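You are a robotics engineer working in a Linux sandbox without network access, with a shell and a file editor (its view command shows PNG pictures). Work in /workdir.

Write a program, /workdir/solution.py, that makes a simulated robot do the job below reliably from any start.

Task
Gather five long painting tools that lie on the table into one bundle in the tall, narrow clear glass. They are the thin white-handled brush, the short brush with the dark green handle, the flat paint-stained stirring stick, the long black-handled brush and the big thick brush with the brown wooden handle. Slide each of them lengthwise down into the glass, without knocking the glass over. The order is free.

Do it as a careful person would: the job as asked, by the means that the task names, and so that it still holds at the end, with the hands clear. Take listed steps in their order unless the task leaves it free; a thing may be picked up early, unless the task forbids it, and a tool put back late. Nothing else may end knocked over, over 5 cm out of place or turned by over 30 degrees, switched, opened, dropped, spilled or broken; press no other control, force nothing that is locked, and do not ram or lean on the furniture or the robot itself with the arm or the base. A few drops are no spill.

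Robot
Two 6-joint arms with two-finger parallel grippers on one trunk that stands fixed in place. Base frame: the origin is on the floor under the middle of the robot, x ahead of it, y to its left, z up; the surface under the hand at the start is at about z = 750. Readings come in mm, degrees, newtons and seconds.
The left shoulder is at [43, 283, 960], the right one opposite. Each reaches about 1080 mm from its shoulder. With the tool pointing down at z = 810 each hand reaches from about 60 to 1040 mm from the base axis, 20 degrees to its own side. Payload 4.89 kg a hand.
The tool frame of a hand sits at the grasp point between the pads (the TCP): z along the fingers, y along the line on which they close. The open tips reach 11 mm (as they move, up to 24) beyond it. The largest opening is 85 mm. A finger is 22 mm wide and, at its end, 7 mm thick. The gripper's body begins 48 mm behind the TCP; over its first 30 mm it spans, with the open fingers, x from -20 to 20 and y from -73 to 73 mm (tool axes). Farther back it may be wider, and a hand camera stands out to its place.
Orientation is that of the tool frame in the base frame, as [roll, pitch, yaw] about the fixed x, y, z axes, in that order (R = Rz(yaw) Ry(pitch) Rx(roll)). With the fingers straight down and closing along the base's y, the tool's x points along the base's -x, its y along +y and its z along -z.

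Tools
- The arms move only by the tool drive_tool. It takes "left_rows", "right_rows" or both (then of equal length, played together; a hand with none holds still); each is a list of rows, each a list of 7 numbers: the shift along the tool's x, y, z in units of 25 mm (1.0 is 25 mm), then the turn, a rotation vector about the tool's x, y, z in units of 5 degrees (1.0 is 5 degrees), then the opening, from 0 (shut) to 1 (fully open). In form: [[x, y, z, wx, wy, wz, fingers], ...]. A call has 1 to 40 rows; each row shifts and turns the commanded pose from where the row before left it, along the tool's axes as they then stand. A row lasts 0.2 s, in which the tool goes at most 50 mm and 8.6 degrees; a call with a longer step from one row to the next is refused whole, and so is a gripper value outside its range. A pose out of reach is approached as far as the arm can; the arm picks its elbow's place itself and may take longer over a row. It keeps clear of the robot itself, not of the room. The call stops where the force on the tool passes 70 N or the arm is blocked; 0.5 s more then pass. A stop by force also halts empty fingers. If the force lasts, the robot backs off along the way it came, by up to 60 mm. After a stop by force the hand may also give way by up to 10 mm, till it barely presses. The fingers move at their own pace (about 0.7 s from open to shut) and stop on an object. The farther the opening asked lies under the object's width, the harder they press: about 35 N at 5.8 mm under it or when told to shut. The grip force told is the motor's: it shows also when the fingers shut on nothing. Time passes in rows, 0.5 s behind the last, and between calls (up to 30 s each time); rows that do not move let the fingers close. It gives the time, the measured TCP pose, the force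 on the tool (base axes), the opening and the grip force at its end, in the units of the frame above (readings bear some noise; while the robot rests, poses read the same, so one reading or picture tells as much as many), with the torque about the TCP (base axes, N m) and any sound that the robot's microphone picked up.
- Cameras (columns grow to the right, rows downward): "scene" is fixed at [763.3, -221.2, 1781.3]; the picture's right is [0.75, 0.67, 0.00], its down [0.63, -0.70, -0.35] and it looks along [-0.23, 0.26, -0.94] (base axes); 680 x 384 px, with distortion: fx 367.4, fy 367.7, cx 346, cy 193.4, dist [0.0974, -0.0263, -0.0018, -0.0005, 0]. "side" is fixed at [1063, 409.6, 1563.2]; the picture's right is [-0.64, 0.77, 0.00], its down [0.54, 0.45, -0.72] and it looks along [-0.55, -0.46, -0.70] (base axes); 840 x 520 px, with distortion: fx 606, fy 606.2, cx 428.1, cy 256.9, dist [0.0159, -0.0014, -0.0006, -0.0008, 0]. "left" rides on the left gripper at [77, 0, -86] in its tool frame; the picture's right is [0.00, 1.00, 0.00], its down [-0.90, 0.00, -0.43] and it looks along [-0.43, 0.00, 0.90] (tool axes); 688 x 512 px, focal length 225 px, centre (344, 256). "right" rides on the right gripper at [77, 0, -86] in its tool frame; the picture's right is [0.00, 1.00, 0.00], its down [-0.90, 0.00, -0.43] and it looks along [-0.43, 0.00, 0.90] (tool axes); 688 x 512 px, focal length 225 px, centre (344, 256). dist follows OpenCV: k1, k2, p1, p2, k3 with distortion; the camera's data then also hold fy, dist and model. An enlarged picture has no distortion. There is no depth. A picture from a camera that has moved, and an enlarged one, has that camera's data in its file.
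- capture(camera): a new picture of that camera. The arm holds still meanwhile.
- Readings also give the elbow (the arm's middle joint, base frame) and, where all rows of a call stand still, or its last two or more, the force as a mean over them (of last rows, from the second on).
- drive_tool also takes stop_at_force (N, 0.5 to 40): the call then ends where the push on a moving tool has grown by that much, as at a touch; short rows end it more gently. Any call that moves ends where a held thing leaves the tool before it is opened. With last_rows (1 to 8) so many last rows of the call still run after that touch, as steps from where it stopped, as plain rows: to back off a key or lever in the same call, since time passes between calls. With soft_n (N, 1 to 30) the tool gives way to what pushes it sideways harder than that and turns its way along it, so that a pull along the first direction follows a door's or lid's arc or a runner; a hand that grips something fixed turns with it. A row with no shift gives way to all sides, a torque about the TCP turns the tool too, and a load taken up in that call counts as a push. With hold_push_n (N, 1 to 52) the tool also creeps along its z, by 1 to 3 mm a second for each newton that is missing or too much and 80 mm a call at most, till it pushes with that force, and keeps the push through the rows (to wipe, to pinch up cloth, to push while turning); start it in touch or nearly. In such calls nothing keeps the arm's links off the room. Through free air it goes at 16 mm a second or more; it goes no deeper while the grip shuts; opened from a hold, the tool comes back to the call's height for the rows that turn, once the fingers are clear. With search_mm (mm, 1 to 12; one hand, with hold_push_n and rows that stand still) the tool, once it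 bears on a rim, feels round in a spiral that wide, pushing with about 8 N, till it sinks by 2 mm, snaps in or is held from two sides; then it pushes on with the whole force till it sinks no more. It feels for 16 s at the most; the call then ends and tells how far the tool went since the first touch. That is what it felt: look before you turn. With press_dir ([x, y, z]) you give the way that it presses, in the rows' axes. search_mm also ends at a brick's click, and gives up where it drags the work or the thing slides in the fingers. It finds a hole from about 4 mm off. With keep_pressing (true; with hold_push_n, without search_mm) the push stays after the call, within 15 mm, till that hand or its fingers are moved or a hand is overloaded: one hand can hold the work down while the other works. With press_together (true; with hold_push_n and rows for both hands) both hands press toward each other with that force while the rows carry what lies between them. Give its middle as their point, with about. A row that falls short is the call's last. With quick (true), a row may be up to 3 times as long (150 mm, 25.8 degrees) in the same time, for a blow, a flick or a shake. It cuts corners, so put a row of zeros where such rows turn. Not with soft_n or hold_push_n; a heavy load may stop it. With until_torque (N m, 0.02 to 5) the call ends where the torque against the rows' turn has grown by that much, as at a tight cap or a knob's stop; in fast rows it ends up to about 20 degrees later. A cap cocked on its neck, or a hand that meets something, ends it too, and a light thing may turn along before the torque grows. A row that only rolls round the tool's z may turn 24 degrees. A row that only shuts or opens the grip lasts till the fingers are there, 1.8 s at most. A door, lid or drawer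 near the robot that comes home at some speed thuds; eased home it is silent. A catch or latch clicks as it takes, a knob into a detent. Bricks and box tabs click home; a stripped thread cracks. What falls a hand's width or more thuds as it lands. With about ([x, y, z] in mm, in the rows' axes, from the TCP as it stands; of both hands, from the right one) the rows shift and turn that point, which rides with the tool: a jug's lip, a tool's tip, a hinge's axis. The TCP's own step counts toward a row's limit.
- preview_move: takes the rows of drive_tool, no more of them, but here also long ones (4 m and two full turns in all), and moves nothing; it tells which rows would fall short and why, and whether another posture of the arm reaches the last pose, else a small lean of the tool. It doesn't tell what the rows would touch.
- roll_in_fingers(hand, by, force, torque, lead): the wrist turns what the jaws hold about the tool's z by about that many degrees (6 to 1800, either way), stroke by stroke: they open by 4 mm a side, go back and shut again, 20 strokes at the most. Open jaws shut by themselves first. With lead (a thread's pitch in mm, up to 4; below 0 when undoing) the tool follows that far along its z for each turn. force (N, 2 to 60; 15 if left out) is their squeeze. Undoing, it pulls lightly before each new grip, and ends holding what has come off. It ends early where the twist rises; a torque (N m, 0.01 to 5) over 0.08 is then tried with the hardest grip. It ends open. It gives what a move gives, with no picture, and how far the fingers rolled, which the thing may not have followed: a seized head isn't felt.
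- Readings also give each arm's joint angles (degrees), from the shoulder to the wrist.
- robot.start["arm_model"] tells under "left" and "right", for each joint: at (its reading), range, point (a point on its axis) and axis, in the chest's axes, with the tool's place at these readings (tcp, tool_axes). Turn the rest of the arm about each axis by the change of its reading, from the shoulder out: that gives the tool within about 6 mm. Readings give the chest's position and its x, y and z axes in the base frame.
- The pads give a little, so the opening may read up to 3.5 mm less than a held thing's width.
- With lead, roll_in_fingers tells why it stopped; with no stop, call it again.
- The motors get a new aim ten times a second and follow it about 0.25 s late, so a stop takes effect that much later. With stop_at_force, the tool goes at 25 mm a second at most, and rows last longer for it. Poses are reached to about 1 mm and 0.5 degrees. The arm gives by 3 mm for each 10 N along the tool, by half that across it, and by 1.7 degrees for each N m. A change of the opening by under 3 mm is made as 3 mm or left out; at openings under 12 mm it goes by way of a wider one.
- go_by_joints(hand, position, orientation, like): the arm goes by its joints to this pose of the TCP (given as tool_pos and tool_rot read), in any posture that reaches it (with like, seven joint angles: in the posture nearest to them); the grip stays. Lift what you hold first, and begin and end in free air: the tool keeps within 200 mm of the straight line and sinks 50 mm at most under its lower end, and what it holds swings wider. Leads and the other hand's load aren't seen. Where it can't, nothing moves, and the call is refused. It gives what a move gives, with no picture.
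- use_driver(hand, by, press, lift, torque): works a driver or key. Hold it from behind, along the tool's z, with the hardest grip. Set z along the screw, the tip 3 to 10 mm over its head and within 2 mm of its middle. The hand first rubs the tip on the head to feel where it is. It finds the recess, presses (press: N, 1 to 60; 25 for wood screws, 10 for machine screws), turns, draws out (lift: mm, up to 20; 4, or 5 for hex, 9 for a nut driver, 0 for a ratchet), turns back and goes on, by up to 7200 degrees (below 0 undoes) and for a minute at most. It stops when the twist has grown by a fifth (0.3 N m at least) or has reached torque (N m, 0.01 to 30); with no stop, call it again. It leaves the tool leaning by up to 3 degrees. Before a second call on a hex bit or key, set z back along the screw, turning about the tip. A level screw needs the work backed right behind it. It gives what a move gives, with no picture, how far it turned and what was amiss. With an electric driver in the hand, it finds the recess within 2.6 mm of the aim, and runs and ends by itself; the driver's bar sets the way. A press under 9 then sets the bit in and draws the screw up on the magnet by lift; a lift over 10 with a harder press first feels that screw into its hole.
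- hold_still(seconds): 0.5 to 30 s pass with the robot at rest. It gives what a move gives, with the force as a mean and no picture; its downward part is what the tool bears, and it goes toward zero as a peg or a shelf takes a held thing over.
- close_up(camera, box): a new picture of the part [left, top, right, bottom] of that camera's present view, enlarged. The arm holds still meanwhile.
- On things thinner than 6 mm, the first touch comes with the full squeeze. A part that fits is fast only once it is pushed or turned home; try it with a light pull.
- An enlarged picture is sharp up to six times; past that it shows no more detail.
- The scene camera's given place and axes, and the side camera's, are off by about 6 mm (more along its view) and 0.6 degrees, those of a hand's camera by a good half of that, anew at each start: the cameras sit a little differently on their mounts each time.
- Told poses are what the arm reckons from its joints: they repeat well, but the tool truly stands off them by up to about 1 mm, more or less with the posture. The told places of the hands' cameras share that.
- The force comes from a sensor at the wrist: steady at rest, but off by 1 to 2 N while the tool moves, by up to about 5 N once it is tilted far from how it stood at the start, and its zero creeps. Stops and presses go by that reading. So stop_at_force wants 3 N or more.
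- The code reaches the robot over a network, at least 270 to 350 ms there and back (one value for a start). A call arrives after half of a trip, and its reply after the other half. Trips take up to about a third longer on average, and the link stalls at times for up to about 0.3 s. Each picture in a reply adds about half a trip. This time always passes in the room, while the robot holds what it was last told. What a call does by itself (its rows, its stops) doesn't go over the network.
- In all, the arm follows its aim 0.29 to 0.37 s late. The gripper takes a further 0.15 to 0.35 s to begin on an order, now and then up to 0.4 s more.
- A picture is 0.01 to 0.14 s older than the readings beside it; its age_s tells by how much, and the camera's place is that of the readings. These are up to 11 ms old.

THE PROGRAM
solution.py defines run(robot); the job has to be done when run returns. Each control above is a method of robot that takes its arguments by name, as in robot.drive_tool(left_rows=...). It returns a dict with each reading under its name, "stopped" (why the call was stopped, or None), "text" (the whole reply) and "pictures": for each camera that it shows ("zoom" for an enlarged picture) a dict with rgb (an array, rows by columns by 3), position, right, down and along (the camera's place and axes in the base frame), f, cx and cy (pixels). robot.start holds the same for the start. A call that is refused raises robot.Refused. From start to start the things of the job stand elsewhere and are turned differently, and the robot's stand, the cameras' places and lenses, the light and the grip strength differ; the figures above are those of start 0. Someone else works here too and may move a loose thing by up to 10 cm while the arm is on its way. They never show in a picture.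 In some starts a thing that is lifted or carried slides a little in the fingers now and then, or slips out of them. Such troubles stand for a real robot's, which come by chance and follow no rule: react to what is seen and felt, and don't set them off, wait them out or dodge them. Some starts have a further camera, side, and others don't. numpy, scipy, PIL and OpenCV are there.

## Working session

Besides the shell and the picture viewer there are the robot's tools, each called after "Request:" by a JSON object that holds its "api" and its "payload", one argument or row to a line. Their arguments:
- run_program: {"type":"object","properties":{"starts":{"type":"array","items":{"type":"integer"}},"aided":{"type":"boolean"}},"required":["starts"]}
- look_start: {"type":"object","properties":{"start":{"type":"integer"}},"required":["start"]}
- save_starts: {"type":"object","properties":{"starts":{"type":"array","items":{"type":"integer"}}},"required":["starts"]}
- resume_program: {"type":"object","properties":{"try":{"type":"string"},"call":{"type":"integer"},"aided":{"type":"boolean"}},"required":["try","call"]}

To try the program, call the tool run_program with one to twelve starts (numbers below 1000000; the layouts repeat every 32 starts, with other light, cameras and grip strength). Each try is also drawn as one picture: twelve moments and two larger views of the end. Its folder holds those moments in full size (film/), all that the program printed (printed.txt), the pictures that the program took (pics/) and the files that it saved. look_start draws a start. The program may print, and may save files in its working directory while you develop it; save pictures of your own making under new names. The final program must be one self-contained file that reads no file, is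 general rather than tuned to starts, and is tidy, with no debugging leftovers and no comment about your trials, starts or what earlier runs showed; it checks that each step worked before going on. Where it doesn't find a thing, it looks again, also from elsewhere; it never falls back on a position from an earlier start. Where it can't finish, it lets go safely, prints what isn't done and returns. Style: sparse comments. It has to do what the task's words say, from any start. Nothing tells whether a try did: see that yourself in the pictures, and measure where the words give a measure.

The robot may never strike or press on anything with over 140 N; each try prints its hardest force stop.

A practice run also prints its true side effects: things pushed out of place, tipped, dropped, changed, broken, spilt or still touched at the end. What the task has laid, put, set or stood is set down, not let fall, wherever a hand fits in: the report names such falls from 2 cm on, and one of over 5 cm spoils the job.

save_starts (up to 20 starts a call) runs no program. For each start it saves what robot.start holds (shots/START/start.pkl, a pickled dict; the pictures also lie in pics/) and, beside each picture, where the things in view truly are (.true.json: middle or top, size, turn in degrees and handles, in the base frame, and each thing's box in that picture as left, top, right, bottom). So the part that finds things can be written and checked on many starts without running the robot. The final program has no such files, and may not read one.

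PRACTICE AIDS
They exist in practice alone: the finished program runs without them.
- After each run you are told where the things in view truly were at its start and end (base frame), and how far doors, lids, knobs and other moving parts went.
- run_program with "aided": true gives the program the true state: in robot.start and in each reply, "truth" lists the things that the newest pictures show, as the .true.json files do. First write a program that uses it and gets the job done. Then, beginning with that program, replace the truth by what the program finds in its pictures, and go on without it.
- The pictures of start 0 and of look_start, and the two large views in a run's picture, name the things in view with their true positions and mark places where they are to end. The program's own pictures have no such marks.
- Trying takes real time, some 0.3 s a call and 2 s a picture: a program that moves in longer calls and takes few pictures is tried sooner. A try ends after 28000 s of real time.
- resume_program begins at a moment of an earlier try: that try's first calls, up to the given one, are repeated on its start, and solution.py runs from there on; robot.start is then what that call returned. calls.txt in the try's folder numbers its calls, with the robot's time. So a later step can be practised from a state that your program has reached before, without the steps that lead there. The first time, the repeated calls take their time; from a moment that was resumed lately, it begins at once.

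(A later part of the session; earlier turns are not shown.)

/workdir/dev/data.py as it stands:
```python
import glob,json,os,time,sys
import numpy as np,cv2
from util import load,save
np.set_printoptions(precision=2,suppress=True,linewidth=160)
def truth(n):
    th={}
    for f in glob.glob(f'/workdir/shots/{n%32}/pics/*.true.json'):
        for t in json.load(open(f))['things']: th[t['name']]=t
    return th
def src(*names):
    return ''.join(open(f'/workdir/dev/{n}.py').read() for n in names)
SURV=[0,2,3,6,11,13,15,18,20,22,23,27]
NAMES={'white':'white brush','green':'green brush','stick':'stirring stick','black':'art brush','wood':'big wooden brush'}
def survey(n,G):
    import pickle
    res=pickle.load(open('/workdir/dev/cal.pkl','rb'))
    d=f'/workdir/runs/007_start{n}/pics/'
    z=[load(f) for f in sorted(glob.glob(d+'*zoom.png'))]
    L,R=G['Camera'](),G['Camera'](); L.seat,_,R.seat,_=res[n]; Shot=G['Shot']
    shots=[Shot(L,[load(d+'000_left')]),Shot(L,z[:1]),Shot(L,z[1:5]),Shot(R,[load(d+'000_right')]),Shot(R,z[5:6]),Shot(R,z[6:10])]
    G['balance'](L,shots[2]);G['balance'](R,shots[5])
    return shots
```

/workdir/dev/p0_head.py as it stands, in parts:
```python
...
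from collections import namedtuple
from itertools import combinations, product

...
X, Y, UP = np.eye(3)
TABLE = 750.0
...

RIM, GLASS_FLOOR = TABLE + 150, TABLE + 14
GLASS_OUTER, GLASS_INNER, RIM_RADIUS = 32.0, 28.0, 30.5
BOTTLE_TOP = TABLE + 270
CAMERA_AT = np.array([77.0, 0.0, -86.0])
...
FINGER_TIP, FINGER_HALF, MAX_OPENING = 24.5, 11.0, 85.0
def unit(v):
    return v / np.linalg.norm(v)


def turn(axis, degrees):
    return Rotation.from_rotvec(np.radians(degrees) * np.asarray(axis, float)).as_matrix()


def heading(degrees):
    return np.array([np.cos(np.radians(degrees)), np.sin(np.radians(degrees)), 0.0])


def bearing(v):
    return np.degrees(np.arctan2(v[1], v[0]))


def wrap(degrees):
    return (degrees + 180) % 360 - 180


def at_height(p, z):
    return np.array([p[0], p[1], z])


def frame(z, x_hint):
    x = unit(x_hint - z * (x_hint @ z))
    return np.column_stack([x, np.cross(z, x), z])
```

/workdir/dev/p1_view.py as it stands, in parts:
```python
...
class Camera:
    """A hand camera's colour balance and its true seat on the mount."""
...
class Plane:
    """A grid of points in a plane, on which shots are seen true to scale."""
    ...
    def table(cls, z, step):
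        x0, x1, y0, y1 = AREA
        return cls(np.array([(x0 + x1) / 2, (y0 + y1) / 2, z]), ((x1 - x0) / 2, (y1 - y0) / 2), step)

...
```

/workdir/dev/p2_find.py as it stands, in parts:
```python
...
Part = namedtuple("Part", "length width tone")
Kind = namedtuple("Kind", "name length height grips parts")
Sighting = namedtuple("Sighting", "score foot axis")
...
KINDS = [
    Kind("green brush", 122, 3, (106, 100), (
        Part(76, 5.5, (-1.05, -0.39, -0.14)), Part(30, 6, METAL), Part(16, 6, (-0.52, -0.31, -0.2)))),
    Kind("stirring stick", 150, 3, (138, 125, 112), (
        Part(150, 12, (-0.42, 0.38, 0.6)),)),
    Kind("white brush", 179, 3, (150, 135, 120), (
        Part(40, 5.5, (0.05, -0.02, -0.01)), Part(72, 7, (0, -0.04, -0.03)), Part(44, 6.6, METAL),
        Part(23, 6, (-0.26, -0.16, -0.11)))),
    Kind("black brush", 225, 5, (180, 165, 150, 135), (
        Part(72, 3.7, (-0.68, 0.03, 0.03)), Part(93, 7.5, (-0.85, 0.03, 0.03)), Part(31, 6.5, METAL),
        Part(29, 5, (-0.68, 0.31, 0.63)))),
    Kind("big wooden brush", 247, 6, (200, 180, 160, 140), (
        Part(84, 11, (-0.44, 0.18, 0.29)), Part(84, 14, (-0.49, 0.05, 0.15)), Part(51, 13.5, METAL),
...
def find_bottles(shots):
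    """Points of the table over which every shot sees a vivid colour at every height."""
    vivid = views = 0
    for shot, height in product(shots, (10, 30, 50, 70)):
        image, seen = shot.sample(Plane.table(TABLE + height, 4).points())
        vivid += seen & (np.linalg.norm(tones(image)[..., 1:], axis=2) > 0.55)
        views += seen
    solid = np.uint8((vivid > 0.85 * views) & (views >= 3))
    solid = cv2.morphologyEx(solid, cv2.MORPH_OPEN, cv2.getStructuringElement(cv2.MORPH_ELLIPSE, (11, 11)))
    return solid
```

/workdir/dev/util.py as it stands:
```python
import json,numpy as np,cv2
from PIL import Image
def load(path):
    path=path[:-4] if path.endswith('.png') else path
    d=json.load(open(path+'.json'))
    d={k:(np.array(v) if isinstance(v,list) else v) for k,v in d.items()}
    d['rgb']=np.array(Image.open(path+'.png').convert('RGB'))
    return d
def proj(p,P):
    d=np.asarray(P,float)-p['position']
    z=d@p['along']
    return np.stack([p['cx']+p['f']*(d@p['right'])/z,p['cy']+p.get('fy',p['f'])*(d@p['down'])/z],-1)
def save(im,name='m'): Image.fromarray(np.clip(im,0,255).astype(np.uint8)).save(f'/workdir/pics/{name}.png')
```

```bash
cd /workdir/dev; cat > p3_arm.py <<'E'


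# ---------------------------------------------------------------- arms

Pose = namedtuple("Pose", "p R")


@lru_cache
def hand_points(opening):
    """Points that fill the fingers, their linkage and the camera, in the tool frame."""
    points = []
    for z in np.arange(FINGER_TIP, -90, -5):
        thick = np.interp(z, [-20, -13], [20, FINGER_HALF])
        wide = np.interp(z, [-65, -20, -13, 17, 20], [67, *(opening / 2 + np.array([27, 12.5, 12.5, 6.5]))])
        points += product(np.linspace(-thick, thick, 5), np.linspace(-wide, wide, 13), [z])
    points += product((-55, -43, -31, 44, 55, 66, 77, 88, 99), (-15, -5, 5, 15), (-118, -106, -94, -82))
    return np.array(points)


class Arm:
    """Kinematics, shape and present state of one arm."""

    def __init__(self, name, start):
        model = start["arm_model"][name]
        points, axes = np.array(model["point"]), np.array(model["axis"])
        in_plane = lambda v: np.linalg.norm(np.cross(v, axes[1]))
        self.name, self.side, self.camera = name, -axes[0][2], Camera()
        self.base = points[0] + start["chest position"]
        self.upper, self.fore = in_plane(points[3] - points[1]), in_plane(points[4] - points[3])
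        self.offset = (points[5] - points[0]) @ axes[1]
        self.neck = (points[6] - points[5]) @ axes[5] * self.side
        self.hand = (points[5] - model["tcp"]) @ axes[6] * self.side
        self.limits = np.array([(-120, 120), (-60, 90), (18, 152), (-55, 200), (22, 158), (-168, 168)])
        self.opening = MAX_OPENING
        self.read(start)
        self.aim = self.pose

    def read(self, reply):
        told = lambda key: np.array(reply[f"{self.name}_{key}"], float)
        self.pose = Pose(told("tool_pos"), Rotation.from_euler("xyz", told("tool_rot"), degrees=True).as_matrix())
        self.q, self.width = np.delete(told("joint angles"), 2), float(told("gripper_width"))

    def shape(self, q):
        """The tool's pose at these joint angles, and spheres (centre, radius) that cover the arm."""
        out = heading(-self.side * q[0])
        n = np.cross(UP, out)
        along = lambda degrees: np.sin(np.radians(degrees)) * out + np.cos(np.radians(degrees)) * UP
        pitch = q[1] + q[2] - q[3]
        elbow = self.base + self.upper * along(q[1])
        first = elbow + self.fore * along(q[1] + q[2])
        second = first + self.offset * n
        neck = along(pitch + 90)
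        third = second + self.neck * neck
        R = (turn(self.side * neck, q[4] - 90) @ turn(n, pitch) @ np.column_stack([-out, n, -UP])
             @ turn(UP, -self.side * q[5]))
        p, z = third + self.hand * R[:, 2], R[:, 2]
        links = [(self.base + self.offset * n, elbow + self.offset * n, 66, 6), (elbow, first, 52, 7),
                 (first, second, 48, 3), (second - 20 * neck, third, 48, 3), (third - 20 * z, p - 125 * z, 46, 4)]
        spheres = [np.c_[np.linspace(a, b, count), np.full(count, radius)] for a, b, radius, count in links]
        return Pose(p, R), np.vstack(spheres)

    def joints(self, pose):
        """The joint angles for a pose with the elbow up, or None where it is out of easy reach."""
        p, R = pose
        z = R[:, 2]
        wrist = p - self.hand * z - self.base
        if np.hypot(*wrist[:2]) < abs(self.offset) + 20:
            return None
        swing = bearing(wrist) - np.degrees(np.arcsin(self.offset / np.hypot(*wrist[:2])))
        out, n = heading(swing), heading(swing + 90)
        pitch = np.arctan2(-z @ out, -z[2])
        neck = np.cos(pitch) * out - np.sin(pitch) * UP
        r, h = (wrist - self.neck * neck) @ np.column_stack([out, UP])
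        cosine = (r * r + h * h - self.upper**2 - self.fore**2) / (2 * self.upper * self.fore)
        bend = np.arccos(np.clip(cosine, -1, 1))
        lift = np.arctan2(r, h) - np.arctan2(self.fore * np.sin(bend), self.upper + self.fore * cosine)
        tilt, roll = np.arcsin(np.clip(z @ n, -1, 1)), np.arctan2(neck @ R[:, 1], -neck @ R[:, 0])
        q = np.degrees([-self.side * np.radians(swing), lift, bend, lift + bend - pitch,
                        np.pi / 2 + self.side * tilt, -self.side * roll])
        return q if np.all((self.limits[:, 0] < q) & (q < self.limits[:, 1])) else None

    def parked(self):
        return np.array([-25.0, -10, 90, 80, 90, 0])


def raised(q, degrees):
    """The same posture, swung up and back about the shoulder."""
    return q - degrees * np.array([0, 1, 0, 1, 0, 0])


def shifted(pose, by):
    return Pose(pose.p + by, pose.R)


def camera_pose(eye, forward, side):
    """The tool pose that has the camera at `eye`, on that side of fingers that point forward."""
    R = frame(unit(forward), side)
    return Pose(eye - R @ CAMERA_AT, R)


def turn_between(a, b):
    return Rotation.from_matrix(a.R.T @ b.R).as_rotvec(degrees=True)


def rows_between(a, b, opening, step):
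    shift, rotation = b.p - a.p, turn_between(a, b)
    count = int(max(np.linalg.norm(shift) / step, np.linalg.norm(rotation) / 7)) + 1
    return [[*(a.R @ turn(rotation, i / count)).T @ shift / count / 25, *rotation / count / 5, opening / MAX_OPENING]
            for i in range(count)]
E
cat > p4_plan.py <<'E'


# ---------------------------------------------------------------- planning

# A grip is a tool's foot and axis in the frame of the hand that holds it.
Grip = namedtuple("Grip", "kind foot axis")
Pick = namedtuple("Pick", "arm reach tilt flip")
Insertion = namedtuple("Insertion", "way above entry inside seated")
ENTRY, LOOK_HEIGHT, BACK_OFF = 16.0, 100.0, 60.0


def grasp_pose(pick, seen):
    """Fingertips on the table round the tool, the hand leaning over towards its head."""
    c, s, _ = heading(pick.tilt)
    z, x = -c * UP - s * seen.axis, s * UP - c * seen.axis
    corner = at_height(seen.foot + pick.reach * seen.axis, TABLE)
    return Pose(corner - FINGER_TIP * z + FINGER_HALF * x * (pick.tilt > 0), frame(z, pick.flip * x))


def grip_of(kind, seen, pose):
    return Grip(kind, (seen.foot - pose.p) @ pose.R, seen.axis @ pose.R)


def opening_for(kind):
    return 1.4 * max(part.width for part in kind.parts[:3]) + 9


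def standing_pose(grip, foot, way, lean):
    """The hand's pose that stands the held tool on `foot`, leaning away from the hand."""
    c, s, _ = heading(lean)
    R = frame(c * UP + s * way, way) @ frame(grip.axis, UP).T
    return Pose(foot - R @ grip.foot, R)


class Scene:
    """What is known of the table, and the moves that fit in."""

    def __init__(self, arms):
        self.arms, self.glass, self.bottles = arms, None, None
        self.lying, self.gathered, self.lean = {}, [], None

    def other(self, arm):
        return self.arms[arm is self.arms[0]]

    def top(self):
        return max([RIM] + [GLASS_FLOOR + kind.length for kind in self.gathered])

    def body(self, arm, q, opening, grip=None):
        (p, R), spheres = arm.shape(q)
        points = hand_points(round(opening))
        parts = [spheres, np.c_[p + points @ R.T, np.zeros(len(points))]]
        if grip:
            line = grip.foot + np.outer(np.linspace(0, grip.kind.length, 12), grip.axis)
            parts.append(np.c_[p + line @ R.T, np.full(len(line), 8)])
        return np.vstack(parts), len(spheres)

    def apart(self, arm, q, other_q, grip=None):
        """The gap between the arms."""
        mine, theirs = (np.vstack([body[:count], body[count::25] + [0, 0, 0, 25], body[-12:]]) for body, count in
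                        (self.body(arm, q, 30, grip), self.body(self.other(arm), other_q, MAX_OPENING)))
        return (cdist(mine[:, :3], theirs[:, :3]) - mine[:, 3:] - theirs[:, 3]).min()

    def clearance(self, arm, q, opening, grip=None, at_mouth=False):
        """The least gap between the arm and the things on the table."""
        if q is None:
            return -np.inf
        body, count = self.body(arm, q, opening, grip)
        points, radii = body[:, :3], body[:, 3]
        gap = lambda aside, top: (np.hypot(np.maximum(aside, 0), np.maximum(points[:, 2] - top, 0)) - radii).min()
        gaps = [4 * (points[:count, 2] - radii[:count] - TABLE - 50).min()]
        if self.glass is not None:
            off = np.hypot(*(points - self.glass)[:, :2].T)
            gaps.append(gap(np.maximum(off - GLASS_OUTER, (GLASS_INNER - off) * at_mouth), RIM))
            if self.top() > RIM + 20 and not at_mouth:
                gaps.append(gap(off - GLASS_OUTER - 0.3 * np.clip(points[:, 2] - RIM, 0, 100), self.top()))
        if self.bottles is not None:
            gaps.append(gap(self.bottles(points) - 12 * (1 + (points[:, 2] > TABLE + 200)), BOTTLE_TOP))
        return min(gaps)

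    def crowding(self, kind, pose):
        """How far the open fingers would reach into the room round other lying tools."""
        tips = pose.p + hand_points(round(opening_for(kind)))[:260] @ pose.R.T
        others = [seen.foot + np.outer(np.arange(0, other.length, 3), seen.axis)
                  for other, seen in self.lying.items() if other is not kind]
        return max(0, 8 - cdist(tips, np.vstack(others)).min()) if others else 0

    def insertion(self, arm, grip, way):
        """Poses that take the foot down the near side of the glass as far as the fingers allow."""
        u = heading(way)
        foot = lambda z: at_height(self.glass - ENTRY * u, z)
        upright = [standing_pose(grip, foot(z), u, 0) for z in (self.top() + 50, RIM + 20, RIM - 35)]
        if any(self.clearance(arm, arm.joints(pose), 15, at_mouth=True) < 3 for pose in upright):
            return None
        for z in np.arange(GLASS_FLOOR + 10, RIM - 50, 3):
            lean = min(20, np.degrees(np.arctan2(ENTRY + 20 - 4 * len(self.gathered), RIM - z)))
            seated = standing_pose(grip, foot(z), u, lean)
            poses = seated, shifted(seated, -BACK_OFF * seated.R[:, 2])
            if all(self.clearance(arm, arm.joints(pose), opening_for(grip.kind), at_mouth=True) > 3.5 for pose in poses):
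                return Insertion(way, *upright, seated)
        return None

    def best_insertion(self, arm, grip):
        """The cost and poses of the insertion that is easiest and keeps the bundle together."""
        straight = bearing(self.glass - arm.base)
        wanted = straight / 2 if self.lean is None else self.lean
        best = (np.inf, None)
        for way in sorted(np.arange(-90, 91, 10) + wanted, key=lambda way: abs(way - wanted)):
            cost = abs(way - wanted) / 15 + max(0, abs(wrap(way - straight)) - 35) / 10
            if cost < best[0] and (insertion := self.insertion(arm, grip, way)):
                fall = insertion.seated.p[2] + insertion.seated.R[2] @ grip.foot - GLASS_FLOOR
                best = min(best, (cost + max(0, fall - 15) / 10 + 20 * (fall > 45), insertion), key=lambda b: b[0])
        return best

    def pick_cost(self, kind, seen, pick):
        pose, arm = grasp_pose(pick, seen), pick.arm
        qs = [arm.joints(shifted(pose, h * UP)) for h in (0, LOOK_HEIGHT / 2, LOOK_HEIGHT)]
        room = min(self.clearance(arm, q, opening_for(kind)) for q in qs)
        if room < 5:
            return np.inf
        return (max(0, 35 - room) / 4 + self.crowding(kind, pose) + max(0, 50 - qs[-1][2]) / 10
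                + (kind.grips[0] - pick.reach) / 12 + abs(pick.tilt - kind.tilt) / 8 + (pick.flip < 0))

    def best_pick(self, kind, tried):
        """The arm and grasp, and the end of the tool, with which it goes in best."""
        seen = self.lying[kind]
        ends = [seen] + [Sighting(seen.score, seen.foot + kind.length * seen.axis, -seen.axis)] * (len(kind.parts) == 1)
        picks = [Pick(*p) for p in product(self.arms, kind.grips, (30, 20, 10, 0), (1, -1))]
        options = [(self.pick_cost(kind, end, pick) + 3 * tried.count(pick), end, pick) for end in ends for pick in picks]
        best = (np.inf, None, None)
        for cost, end, pick in sorted(options, key=lambda option: option[0]):
            if cost < best[0]:
                more, _ = self.best_insertion(pick.arm, grip_of(kind, end, grasp_pose(pick, end)))
                best = min(best, (cost + more, end, pick), key=lambda b: b[0])
        return best[1:]

    def route(self, arm, goal, grip=None):
        """Joint angles that lead to the goal, high over the table and clear of the other arm."""
        best, other = (np.inf, None), self.other(arm)
        ups = [[raised(arm.q, a), raised(goal, b)] for a, b in product((0, 12, 28), repeat=2)]
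        for vias in ups + [[raised(arm.q, 20), arm.parked(), raised(goal, 20)]]:
            corners = [arm.q, *vias, goal]
            path = np.vstack([np.linspace(a, b, int(np.abs((b - a) * [2, 2, 2, 1, 1, 1]).max() / 5) + 2)[1:]
                              for a, b in zip(corners, corners[1:]) if np.any(a != b)] or [goal])
            if len(path) >= best[0]:
                continue
            gaps = np.array([min(self.clearance(arm, q, arm.opening, grip), 3 * (self.apart(arm, q, other.q, grip) - 30))
                             for q in [arm.q, *path]])
            cost = len(path) + np.maximum(120 - gaps, 0).sum() / 20
            if gaps.min() >= min(20, gaps[0] - 3, max(gaps[-1] - 3, 0)) and cost < best[0]:
                best = (cost, path)
        return best[1]

    def viewpoints(self, watcher, busy, way=None):
        """Postures from which the glass is seen past the working arm, the best one first."""
        worker, found = self.other(watcher), []
        target = at_height(self.glass, RIM + 70)
        for angle, (aside, high) in product(range(0, 360, 15), ((300, 330), (380, 400), (220, 330))):
            eye = self.glass + aside * heading(angle) + high * UP
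            q = watcher.joints(camera_pose(eye, target - eye, -UP))
            side_on = 1 if way is None else abs(heading(angle - way)[1])
            if q is None or side_on < 0.55 or min(self.apart(worker, b, q) for b in busy) < 60:
                continue
            sight = np.linspace(eye, self.glass, 12)
            spheres = np.vstack([worker.shape(b)[1] for b in busy])
            hidden = max(0, 50 - (cdist(sight, spheres[:, :3]) - spheres[:, 3]).min())
            found.append((6 * (1 - side_on) + hidden / 10 + abs(aside - 300) / 100
                          + min(1.5, np.abs(q - watcher.q).max() / 5) + abs(q[4] - 90) / 60, q))
        return [q for _, q in sorted(found, key=lambda f: f[0])]
E
python - <<'E'
import re
s=open('p0_head.py').read()
s=s.replace("from itertools","from functools import lru_cache\nfrom itertools")
s=s.replace("RIM, GLASS_FLOOR = TABLE + 150, TABLE + 14","RIM, RIM_LINE, GLASS_FLOOR = TABLE + 150, TABLE + 147, TABLE + 14")
open('p0_head.py','w').write(s)
s=open('p2_find.py').read()
s=s.replace('"name length height grips parts"','"name length height tilt grips parts"')
s=s.replace('122, 3, (106','122, 3, 30, (106').replace('150, 3, (138','150, 3, 20, (138').replace('179, 3, (150','179, 3, 20, (154').replace('(154, 135, 120)','(154, 140, 125)').replace('225, 5, (180','225, 5, 20, (180').replace('247, 6, (200','247, 6, 20, (200')
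s=s.replace('''    """Points of the table over which every shot sees a vivid colour at every height."""''','''    """The distance to where all shots see a vivid colour at all heights, as a function of points."""''')
s=s.replace('''    return solid
''','''    distance = 4 * cv2.distanceTransform(1 - solid, cv2.DIST_L2, 5)
    plane = Plane.table(TABLE, 4)

    def distance_at(points):
        col, row = np.clip(np.int32((points - plane.origin)[:, :2] / 4 + 0.5), 0, np.subtract(plane.size, 1)).T
        return distance[row, col]

    return distance_at
''')
open('p2_find.py','w').write(s)
E
cat > t_plan.py <<'E'
from data import *
import pickle
exec(src('p0_head','p1_view','p2_find','p3_arm','p4_plan'))
KN=dict(zip([k.name for k in KINDS],['green brush','stirring stick','white brush','art brush','big wooden brush']))
def scene(n):
    st=pickle.load(open(f'/workdir/shots/{n}/start.pkl','rb')); T=truth(n)
    arms=[Arm(h,st) for h in('left','right')]; S=Scene(arms)
    o=np.array(T['green brush']['centre'][:2])-[720,-203]
    B=np.array([(930,275),(960,140),(990,5),(1020,-130)])+o
    S.bottles=lambda P:np.maximum(cdist(P[:,:2],B).min(1)-42,0)
    S.glass=at_height(T['tall glass']['centre'],RIM)
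    for k in KINDS:
        t=T[KN[k.name]]; b=heading(t['yaw']); S.lying[k]=Sighting(1,np.array(t['centre'])-b*k.length/2,b)
    return S
if __name__=='__main__':
  for n in map(int,sys.argv[1:]):
    S=scene(n); out=[]; t0=time.time()
    for k in KINDS:
        end,pick=S.best_pick(k,[])
        if pick is None: out.append('NONE'); continue
        pose=grasp_pose(pick,end); g=grip_of(k,end,pose); c,ins=S.best_insertion(pick.arm,g)
        fall=ins.seated.p[2]+ins.seated.R[2]@g.foot-GLASS_FLOOR
        busy=[pick.arm.joints(p) for p in ins[1:]]
        v=S.viewpoints(S.other(pick.arm),busy,ins.way)
        out.append('%s%d/%d%s c%.1f w%d f%d v%d'%(pick.arm.name[0],pick.reach,pick.tilt,'F'*(pick.flip<0),S.pick_cost(k,end,pick),ins.way,fall,len(v)))
        S.gathered.append(k); del S.lying[k]; S.lean=ins.way
    print(n,*out,round(time.time()-t0),sep=' | ',flush=True)
E
python t_plan.py $(seq 0 15) > /tmp/a.txt & python t_plan.py $(seq 16 31) > /tmp/b.txt; wait; cat /tmp/a.txt /tmp/b.txt
```

```text
0 | r106/30 c3.0 w19 f43 v13 | r138/30 c1.2 w19 f16 v10 | r154/20 c0.1 w0 f10 v6 | r180/20 c0.0 w0 f10 v5 | r200/20 c0.0 w0 f10 v6 | 3
1 | r106/30 c2.6 w27 f43 v12 | r138/30F c2.2 w27 f16 v10 | r154/20 c0.0 w7 f10 v1 | l180/30 c1.2 w7 f10 v6 | r200/20 c0.0 w17 f10 v7 | 2
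2 | r106/30 c3.5 w17 f43 v12 | l138/30 c1.2 w7 f16 v11 | r154/20 c0.5 w7 f10 v11 | l180/30 c1.2 w-2 f10 v9 | l200/30 c1.2 w-2 f10 v10 | 3
3 | r106/30 c3.0 w17 f43 v9 | r138/20 c0.0 w17 f19 v9 | r154/20 c0.1 w17 f10 v6 | r180/20 c1.1 w17 f10 v6 | r180/10 c4.2 w-2 f10 v3 | 3
4 | r106/30 c3.0 w19 f43 v12 | l138/30 c1.2 w9 f16 v4 | r154/20 c0.1 w9 f10 v7 | r180/20 c0.0 w9 f10 v5 | r200/20 c6.5 w9 f10 v5 | 3
5 | r106/30 c3.5 w19 f43 v13 | r138/30 c1.2 w19 f16 v10 | r154/20 c0.5 w0 f10 v6 | l180/30 c1.2 w0 f10 v5 | l200/30 c4.3 w0 f10 v6 | 3
6 | r106/30 c2.1 w58 f43 v15 | r138/20 c0.0 w68 f19 v15 | r154/20 c0.0 w68 f10 v13 | r180/20 c0.0 w68 f10 v10 | r200/20 c4.3 w68 f10 v10 | 3
7 | r106/30 c2.6 w54 f43 v16 | r138/20 c0.0 w64 f19 v13 | r154/20 c0.0 w64 f10 v11 | r180/20 c0.0 w64 f10 v9 | l200/20 c0.0 w-5 f10 v8 | 3
8 | r106/30 c2.6 w25 f43 v15 | r138/30 c1.2 w25 f16 v12 | r154/20 c0.0 w15 f10 v9 | r180/20 c0.0 w15 f10 v7 | r200/20F c1.0 w15 f10 v7 | 3
9 | r106/30 c2.7 w16 f43 v9 | r138/20 c0.0 w6 f19 v7 | r154/20 c0.0 w6 f10 v6 | l180/20 c0.0 w6 f10 v2 | l200/20 c0.0 w6 f10 v3 | 3
10 | r106/30 c2.7 w17 f43 v9 | r138/20 c0.0 w17 f19 v9 | r154/20 c0.0 w17 f10 v6 | r180/20 c0.0 w17 f10 v6 | r200/20 c0.0 w17 f10 v6 | 3
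11 | r106/30 c2.1 w15 f43 v13 | r138/30 c1.2 w15 f16 v11 | r154/30 c1.2 w15 f10 v9 | r165/20 c2.6 w5 f10 v7 | r200/20 c0.0 w5 f10 v7 | 3
12 | r106/30 c3.0 w15 f43 v9 | l138/20 c0.0 w5 f19 v5 | r154/20 c0.1 w5 f10 v6 | l180/20 c0.0 w5 f10 v2 | l200/20 c0.0 w5 f10 v3 | 3
13 | r106/20 c4.3 w20 f43 v12 | r138/20 c0.0 w20 f19 v10 | r154/20 c2.9 w20 f10 v8 | r180/20 c0.0 w20 f10 v6 | NONE | 2
14 | r106/30 c2.1 w2 f43 v12 | l138/30 c1.2 w2 f16 v9 | r154/30 c1.2 w12 f10 v9 | l165/20 c1.6 w12 f10 v6 | r200/30F c2.2 w12 f10 v8 | 3
15 | r106/20 c2.7 w19 f43 v10 | l138/30 c1.2 w19 f16 v2 | r154/20 c0.5 w19 f10 v7 | r180/20 c0.0 w19 f10 v5 | r200/20 c0.0 w19 f10 v5 | 3
16 | r106/30 c2.1 w16 f43 v9 | l138/20 c0.0 w16 f19 v4 | r154/20 c0.0 w6 f10 v6 | l180/20 c0.0 w6 f10 v3 | l200/20 c0.0 w6 f10 v4 | 3
17 | r106/30 c2.1 w29 f43 v10 | r138/30 c1.2 w29 f16 v8 | r154/20 c0.0 w19 f10 v2 | r165/10 c2.5 w0 f10 v0 | r160/10 c4.6 w0 f10 v0 | 3
18 | r106/20 c4.3 w-5 f43 v14 | l138/30 c1.2 w4 f16 v10 | r154/20 c2.9 w-5 f10 v7 | r180/20 c0.1 w4 f10 v8 | l160/0F c8.7 w64 f10 v0 | 4
19 | r106/20 c2.7 w21 f43 v12 | r138/20 c0.0 w21 f19 v10 | r154/20 c0.5 w21 f10 v8 | r180/20 c0.0 w21 f10 v6 | r200/20 c0.0 w21 f10 v6 | 3
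20 | r106/20 c3.8 w2 f43 v12 | l138/30 c1.2 w12 f16 v5 | r154/20 c2.1 w12 f10 v8 | r180/20 c0.3 w12 f10 v7 | NONE | 2
21 | r106/30 c3.0 w17 f43 v13 | l138/30 c1.2 w17 f16 v7 | r154/20 c0.1 w7 f10 v6 | l180/30 c1.2 w7 f10 v7 | r200/20 c0.0 w17 f10 v7 | 3
22 | r106/30 c3.0 w0 f43 v11 | l138/30 c1.2 w0 f16 v7 | r154/20 c0.1 w-10 f10 v7 | l180/30 c1.2 w-10 f10 v7 | l200/30F c2.4 w0 f10 v7 | 3
23 | r106/30 c2.1 w26 f43 v15 | l138/30 c1.2 w26 f16 v4 | r154/20 c0.0 w16 f10 v8 | r180/20F c1.0 w16 f10 v7 | r200/20 c0.0 w16 f10 v7 | 3
24 | r106/30 c3.5 w0 f43 v11 | l138/30 c1.2 w0 f16 v7 | r154/20 c0.5 w-10 f10 v7 | r180/20 c0.0 w-10 f10 v5 | NONE | 3
25 | r106/20 c3.4 w20 f43 v12 | r138/20 c0.0 w20 f19 v10 | r154/20 c1.7 w20 f10 v8 | r180/20 c0.0 w20 f10 v6 | r200/10 c2.3 w10 f10 v4 | 3
26 | r106/30 c2.1 w20 f43 v10 | r138/20 c0.0 w20 f19 v10 | r154/20 c0.0 w20 f10 v8 | r180/20 c0.0 w20 f10 v6 | r200/20 c0.0 w20 f10 v6 | 3
27 | r106/20 c3.8 w51 f43 v15 | r138/20 c1.7 w51 f19 v13 | r154/20 c3.0 w51 f10 v10 | r180/20 c0.0 w51 f10 v9 | l140/0 c10.6 w21 f19 v4 | 3
28 | r106/30 c3.0 w17 f43 v9 | l138/20 c0.0 w17 f19 v3 | r154/20 c0.1 w17 f10 v6 | r180/20 c0.0 w17 f10 v6 | r200/20 c0.0 w17 f10 v6 | 3
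29 | r106/20 c4.3 w-6 f43 v13 | l138/30 c1.2 w13 f16 v6 | r154/20 c2.9 w-6 f10 v8 | l180/20 c0.2 w-56 f10 v8 | l200/20 c0.0 w-56 f10 v9 | 4
30 | r106/20 c2.7 w22 f43 v16 | r138/30 c2.9 w22 f16 v10 | r154/20 c0.1 w22 f10 v10 | r180/20 c0.0 w22 f10 v6 | r200/20 c0.0 w22 f10 v6 | 3
31 | r106/30 c3.0 w21 f43 v13 | r138/20 c0.0 w21 f19 v11 | r154/20 c0.1 w21 f10 v8 | l180/30 c1.2 w21 f10 v2 | l200/20 c0.0 w21 f10 v2 | 3
```

```bash
cd /workdir/dev; cat > t.py <<'E'
from t_plan import *
S=scene(20); k=KINDS[4]; S.gathered=KINDS[:4]; S.lean=12; L=S.arms[0]
for tilt in (0,10,20):
  for flip in(1,-1):
    p=Pick(L,200,tilt,flip); e=S.lying[k]; pose=grasp_pose(p,e)
    print(tilt,flip,S.pick_cost(k,e,p),L.joints(pose),S.best_insertion(L,grip_of(k,e,pose))[0])
g=grip_of(k,e,pose)
lim=L.limits.copy(); L.limits=lim*0+[-999,999]
for way in(-30,0,12):
  for z in(1061,920,865): print(way,z,L.joints(standing_pose(g,at_height(S.glass,z),heading(way),0)))
S=scene(17); k=KINDS[3]; S.gathered=KINDS[:3]; L,R=S.arms
p=Pick(R,180,20,1); e=S.lying[k]; g=grip_of(k,e,grasp_pose(p,e)); R.limits=lim*0+[-999,999]; L.limits=R.limits
ins=S.insertion(R,g,19); busy=[R.joints(p) for p in ins[1:]]; print(np.array(busy), S.glass)
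for a in range(45,180,15):
    eye=S.glass+300*heading(a)+330*UP; q=L.joints(camera_pose(eye,at_height(S.glass,970)-eye,-UP)); print(a,q,[round(S.apart(R,b,q)) for b in busy])
E
python t.py
```

```text
0 1 inf [ 15.88  65.27  42.73 108.    90.   132.88] inf
0 -1 inf [ 15.88  65.27  42.73 108.    90.   -47.12] inf
10 1 inf [ 14.09  61.52  52.51 120.64  82.48 131.53] inf
10 -1 inf [ 14.09  61.52  52.51 120.64  82.48 -48.47] inf
20 1 inf [ 11.64  58.37  62.43 133.6   74.5  130.39] 1.365419580858177
20 -1 inf [ 11.64  58.37  62.43 133.6   74.5  -49.61] 1.365419580858177
-30 1061 [ -4.41  -1.16 111.21 176.25  57.93 166.82]
-30 920 [ -4.41  10.08 123.23 199.51  57.93 166.82]
-30 865 [ -4.41  16.79 126.04 209.02  57.93 166.82]
0 1061 [  13.36    2.1   108.26  179.85  102.54 -175.36]
0 920 [  13.36   13.03  119.84  202.36  102.54 -175.36]
0 865 [  13.36   19.41  122.49  211.39  102.54 -175.36]
12 1061 [  19.67    6.02  103.75  176.61  119.57 -168.08]
12 920 [  19.67   16.28  115.05  198.18  119.57 -168.08]
12 865 [  19.67   22.19  117.62  206.65  119.57 -168.08]
[[ 62.99  26.99  89.41 179.57 130.74  18.27]
 [ 62.99  32.07  93.63 188.86 130.74  18.27]
 [ 62.99  36.75  95.6  195.52 130.74  18.27]
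 [ 59.6   41.8   93.54 187.22 123.99  23.68]] [459. 252. 900.]
45 [ -19.57   30.31   39.47   23.6    71.06 -162.7 ] [19, 42, 44, 45]
60 [ -27.34   18.54   57.13   31.51   65.93 -157.22] [60, 59, 51, 57]
75 [ -35.43    6.96   72.03   37.34   61.23 -151.58] [60, 58, 52, 63]
90 [ -44.06   -5.16   84.94   41.03   57.11 -145.91] [47, 48, 47, 62]
105 [ -53.68  -18.24   95.7    41.66   53.85 -140.72] [18, 25, 36, 52]
120 [ -65.64  -32.44  103.48   37.13   52.11 -137.59] [-19, -8, 0, 32]
135 [ -86.97  -47.64  106.11   20.81   55.82 -143.94] [-86, -102, -55, -25]Traceback (most recent call last):
  File "/workdir/dev/t.py", line 15, in <module>
    eye=S.glass+300*heading(a)+330*UP; q=L.joints(camera_pose(eye,at_height(S.glass,970)-eye,-UP)); print(a,q,[round(S.apart(R,b,q)) for b in busy])
                                                                                                                     ~~~~~~~^^^^^^^
  File "<string>", line 518, in apart
  File "<string>", line 507, in body
  File "<string>", line 394, in shape
TypeError: 'NoneType' object is not subscriptable
```

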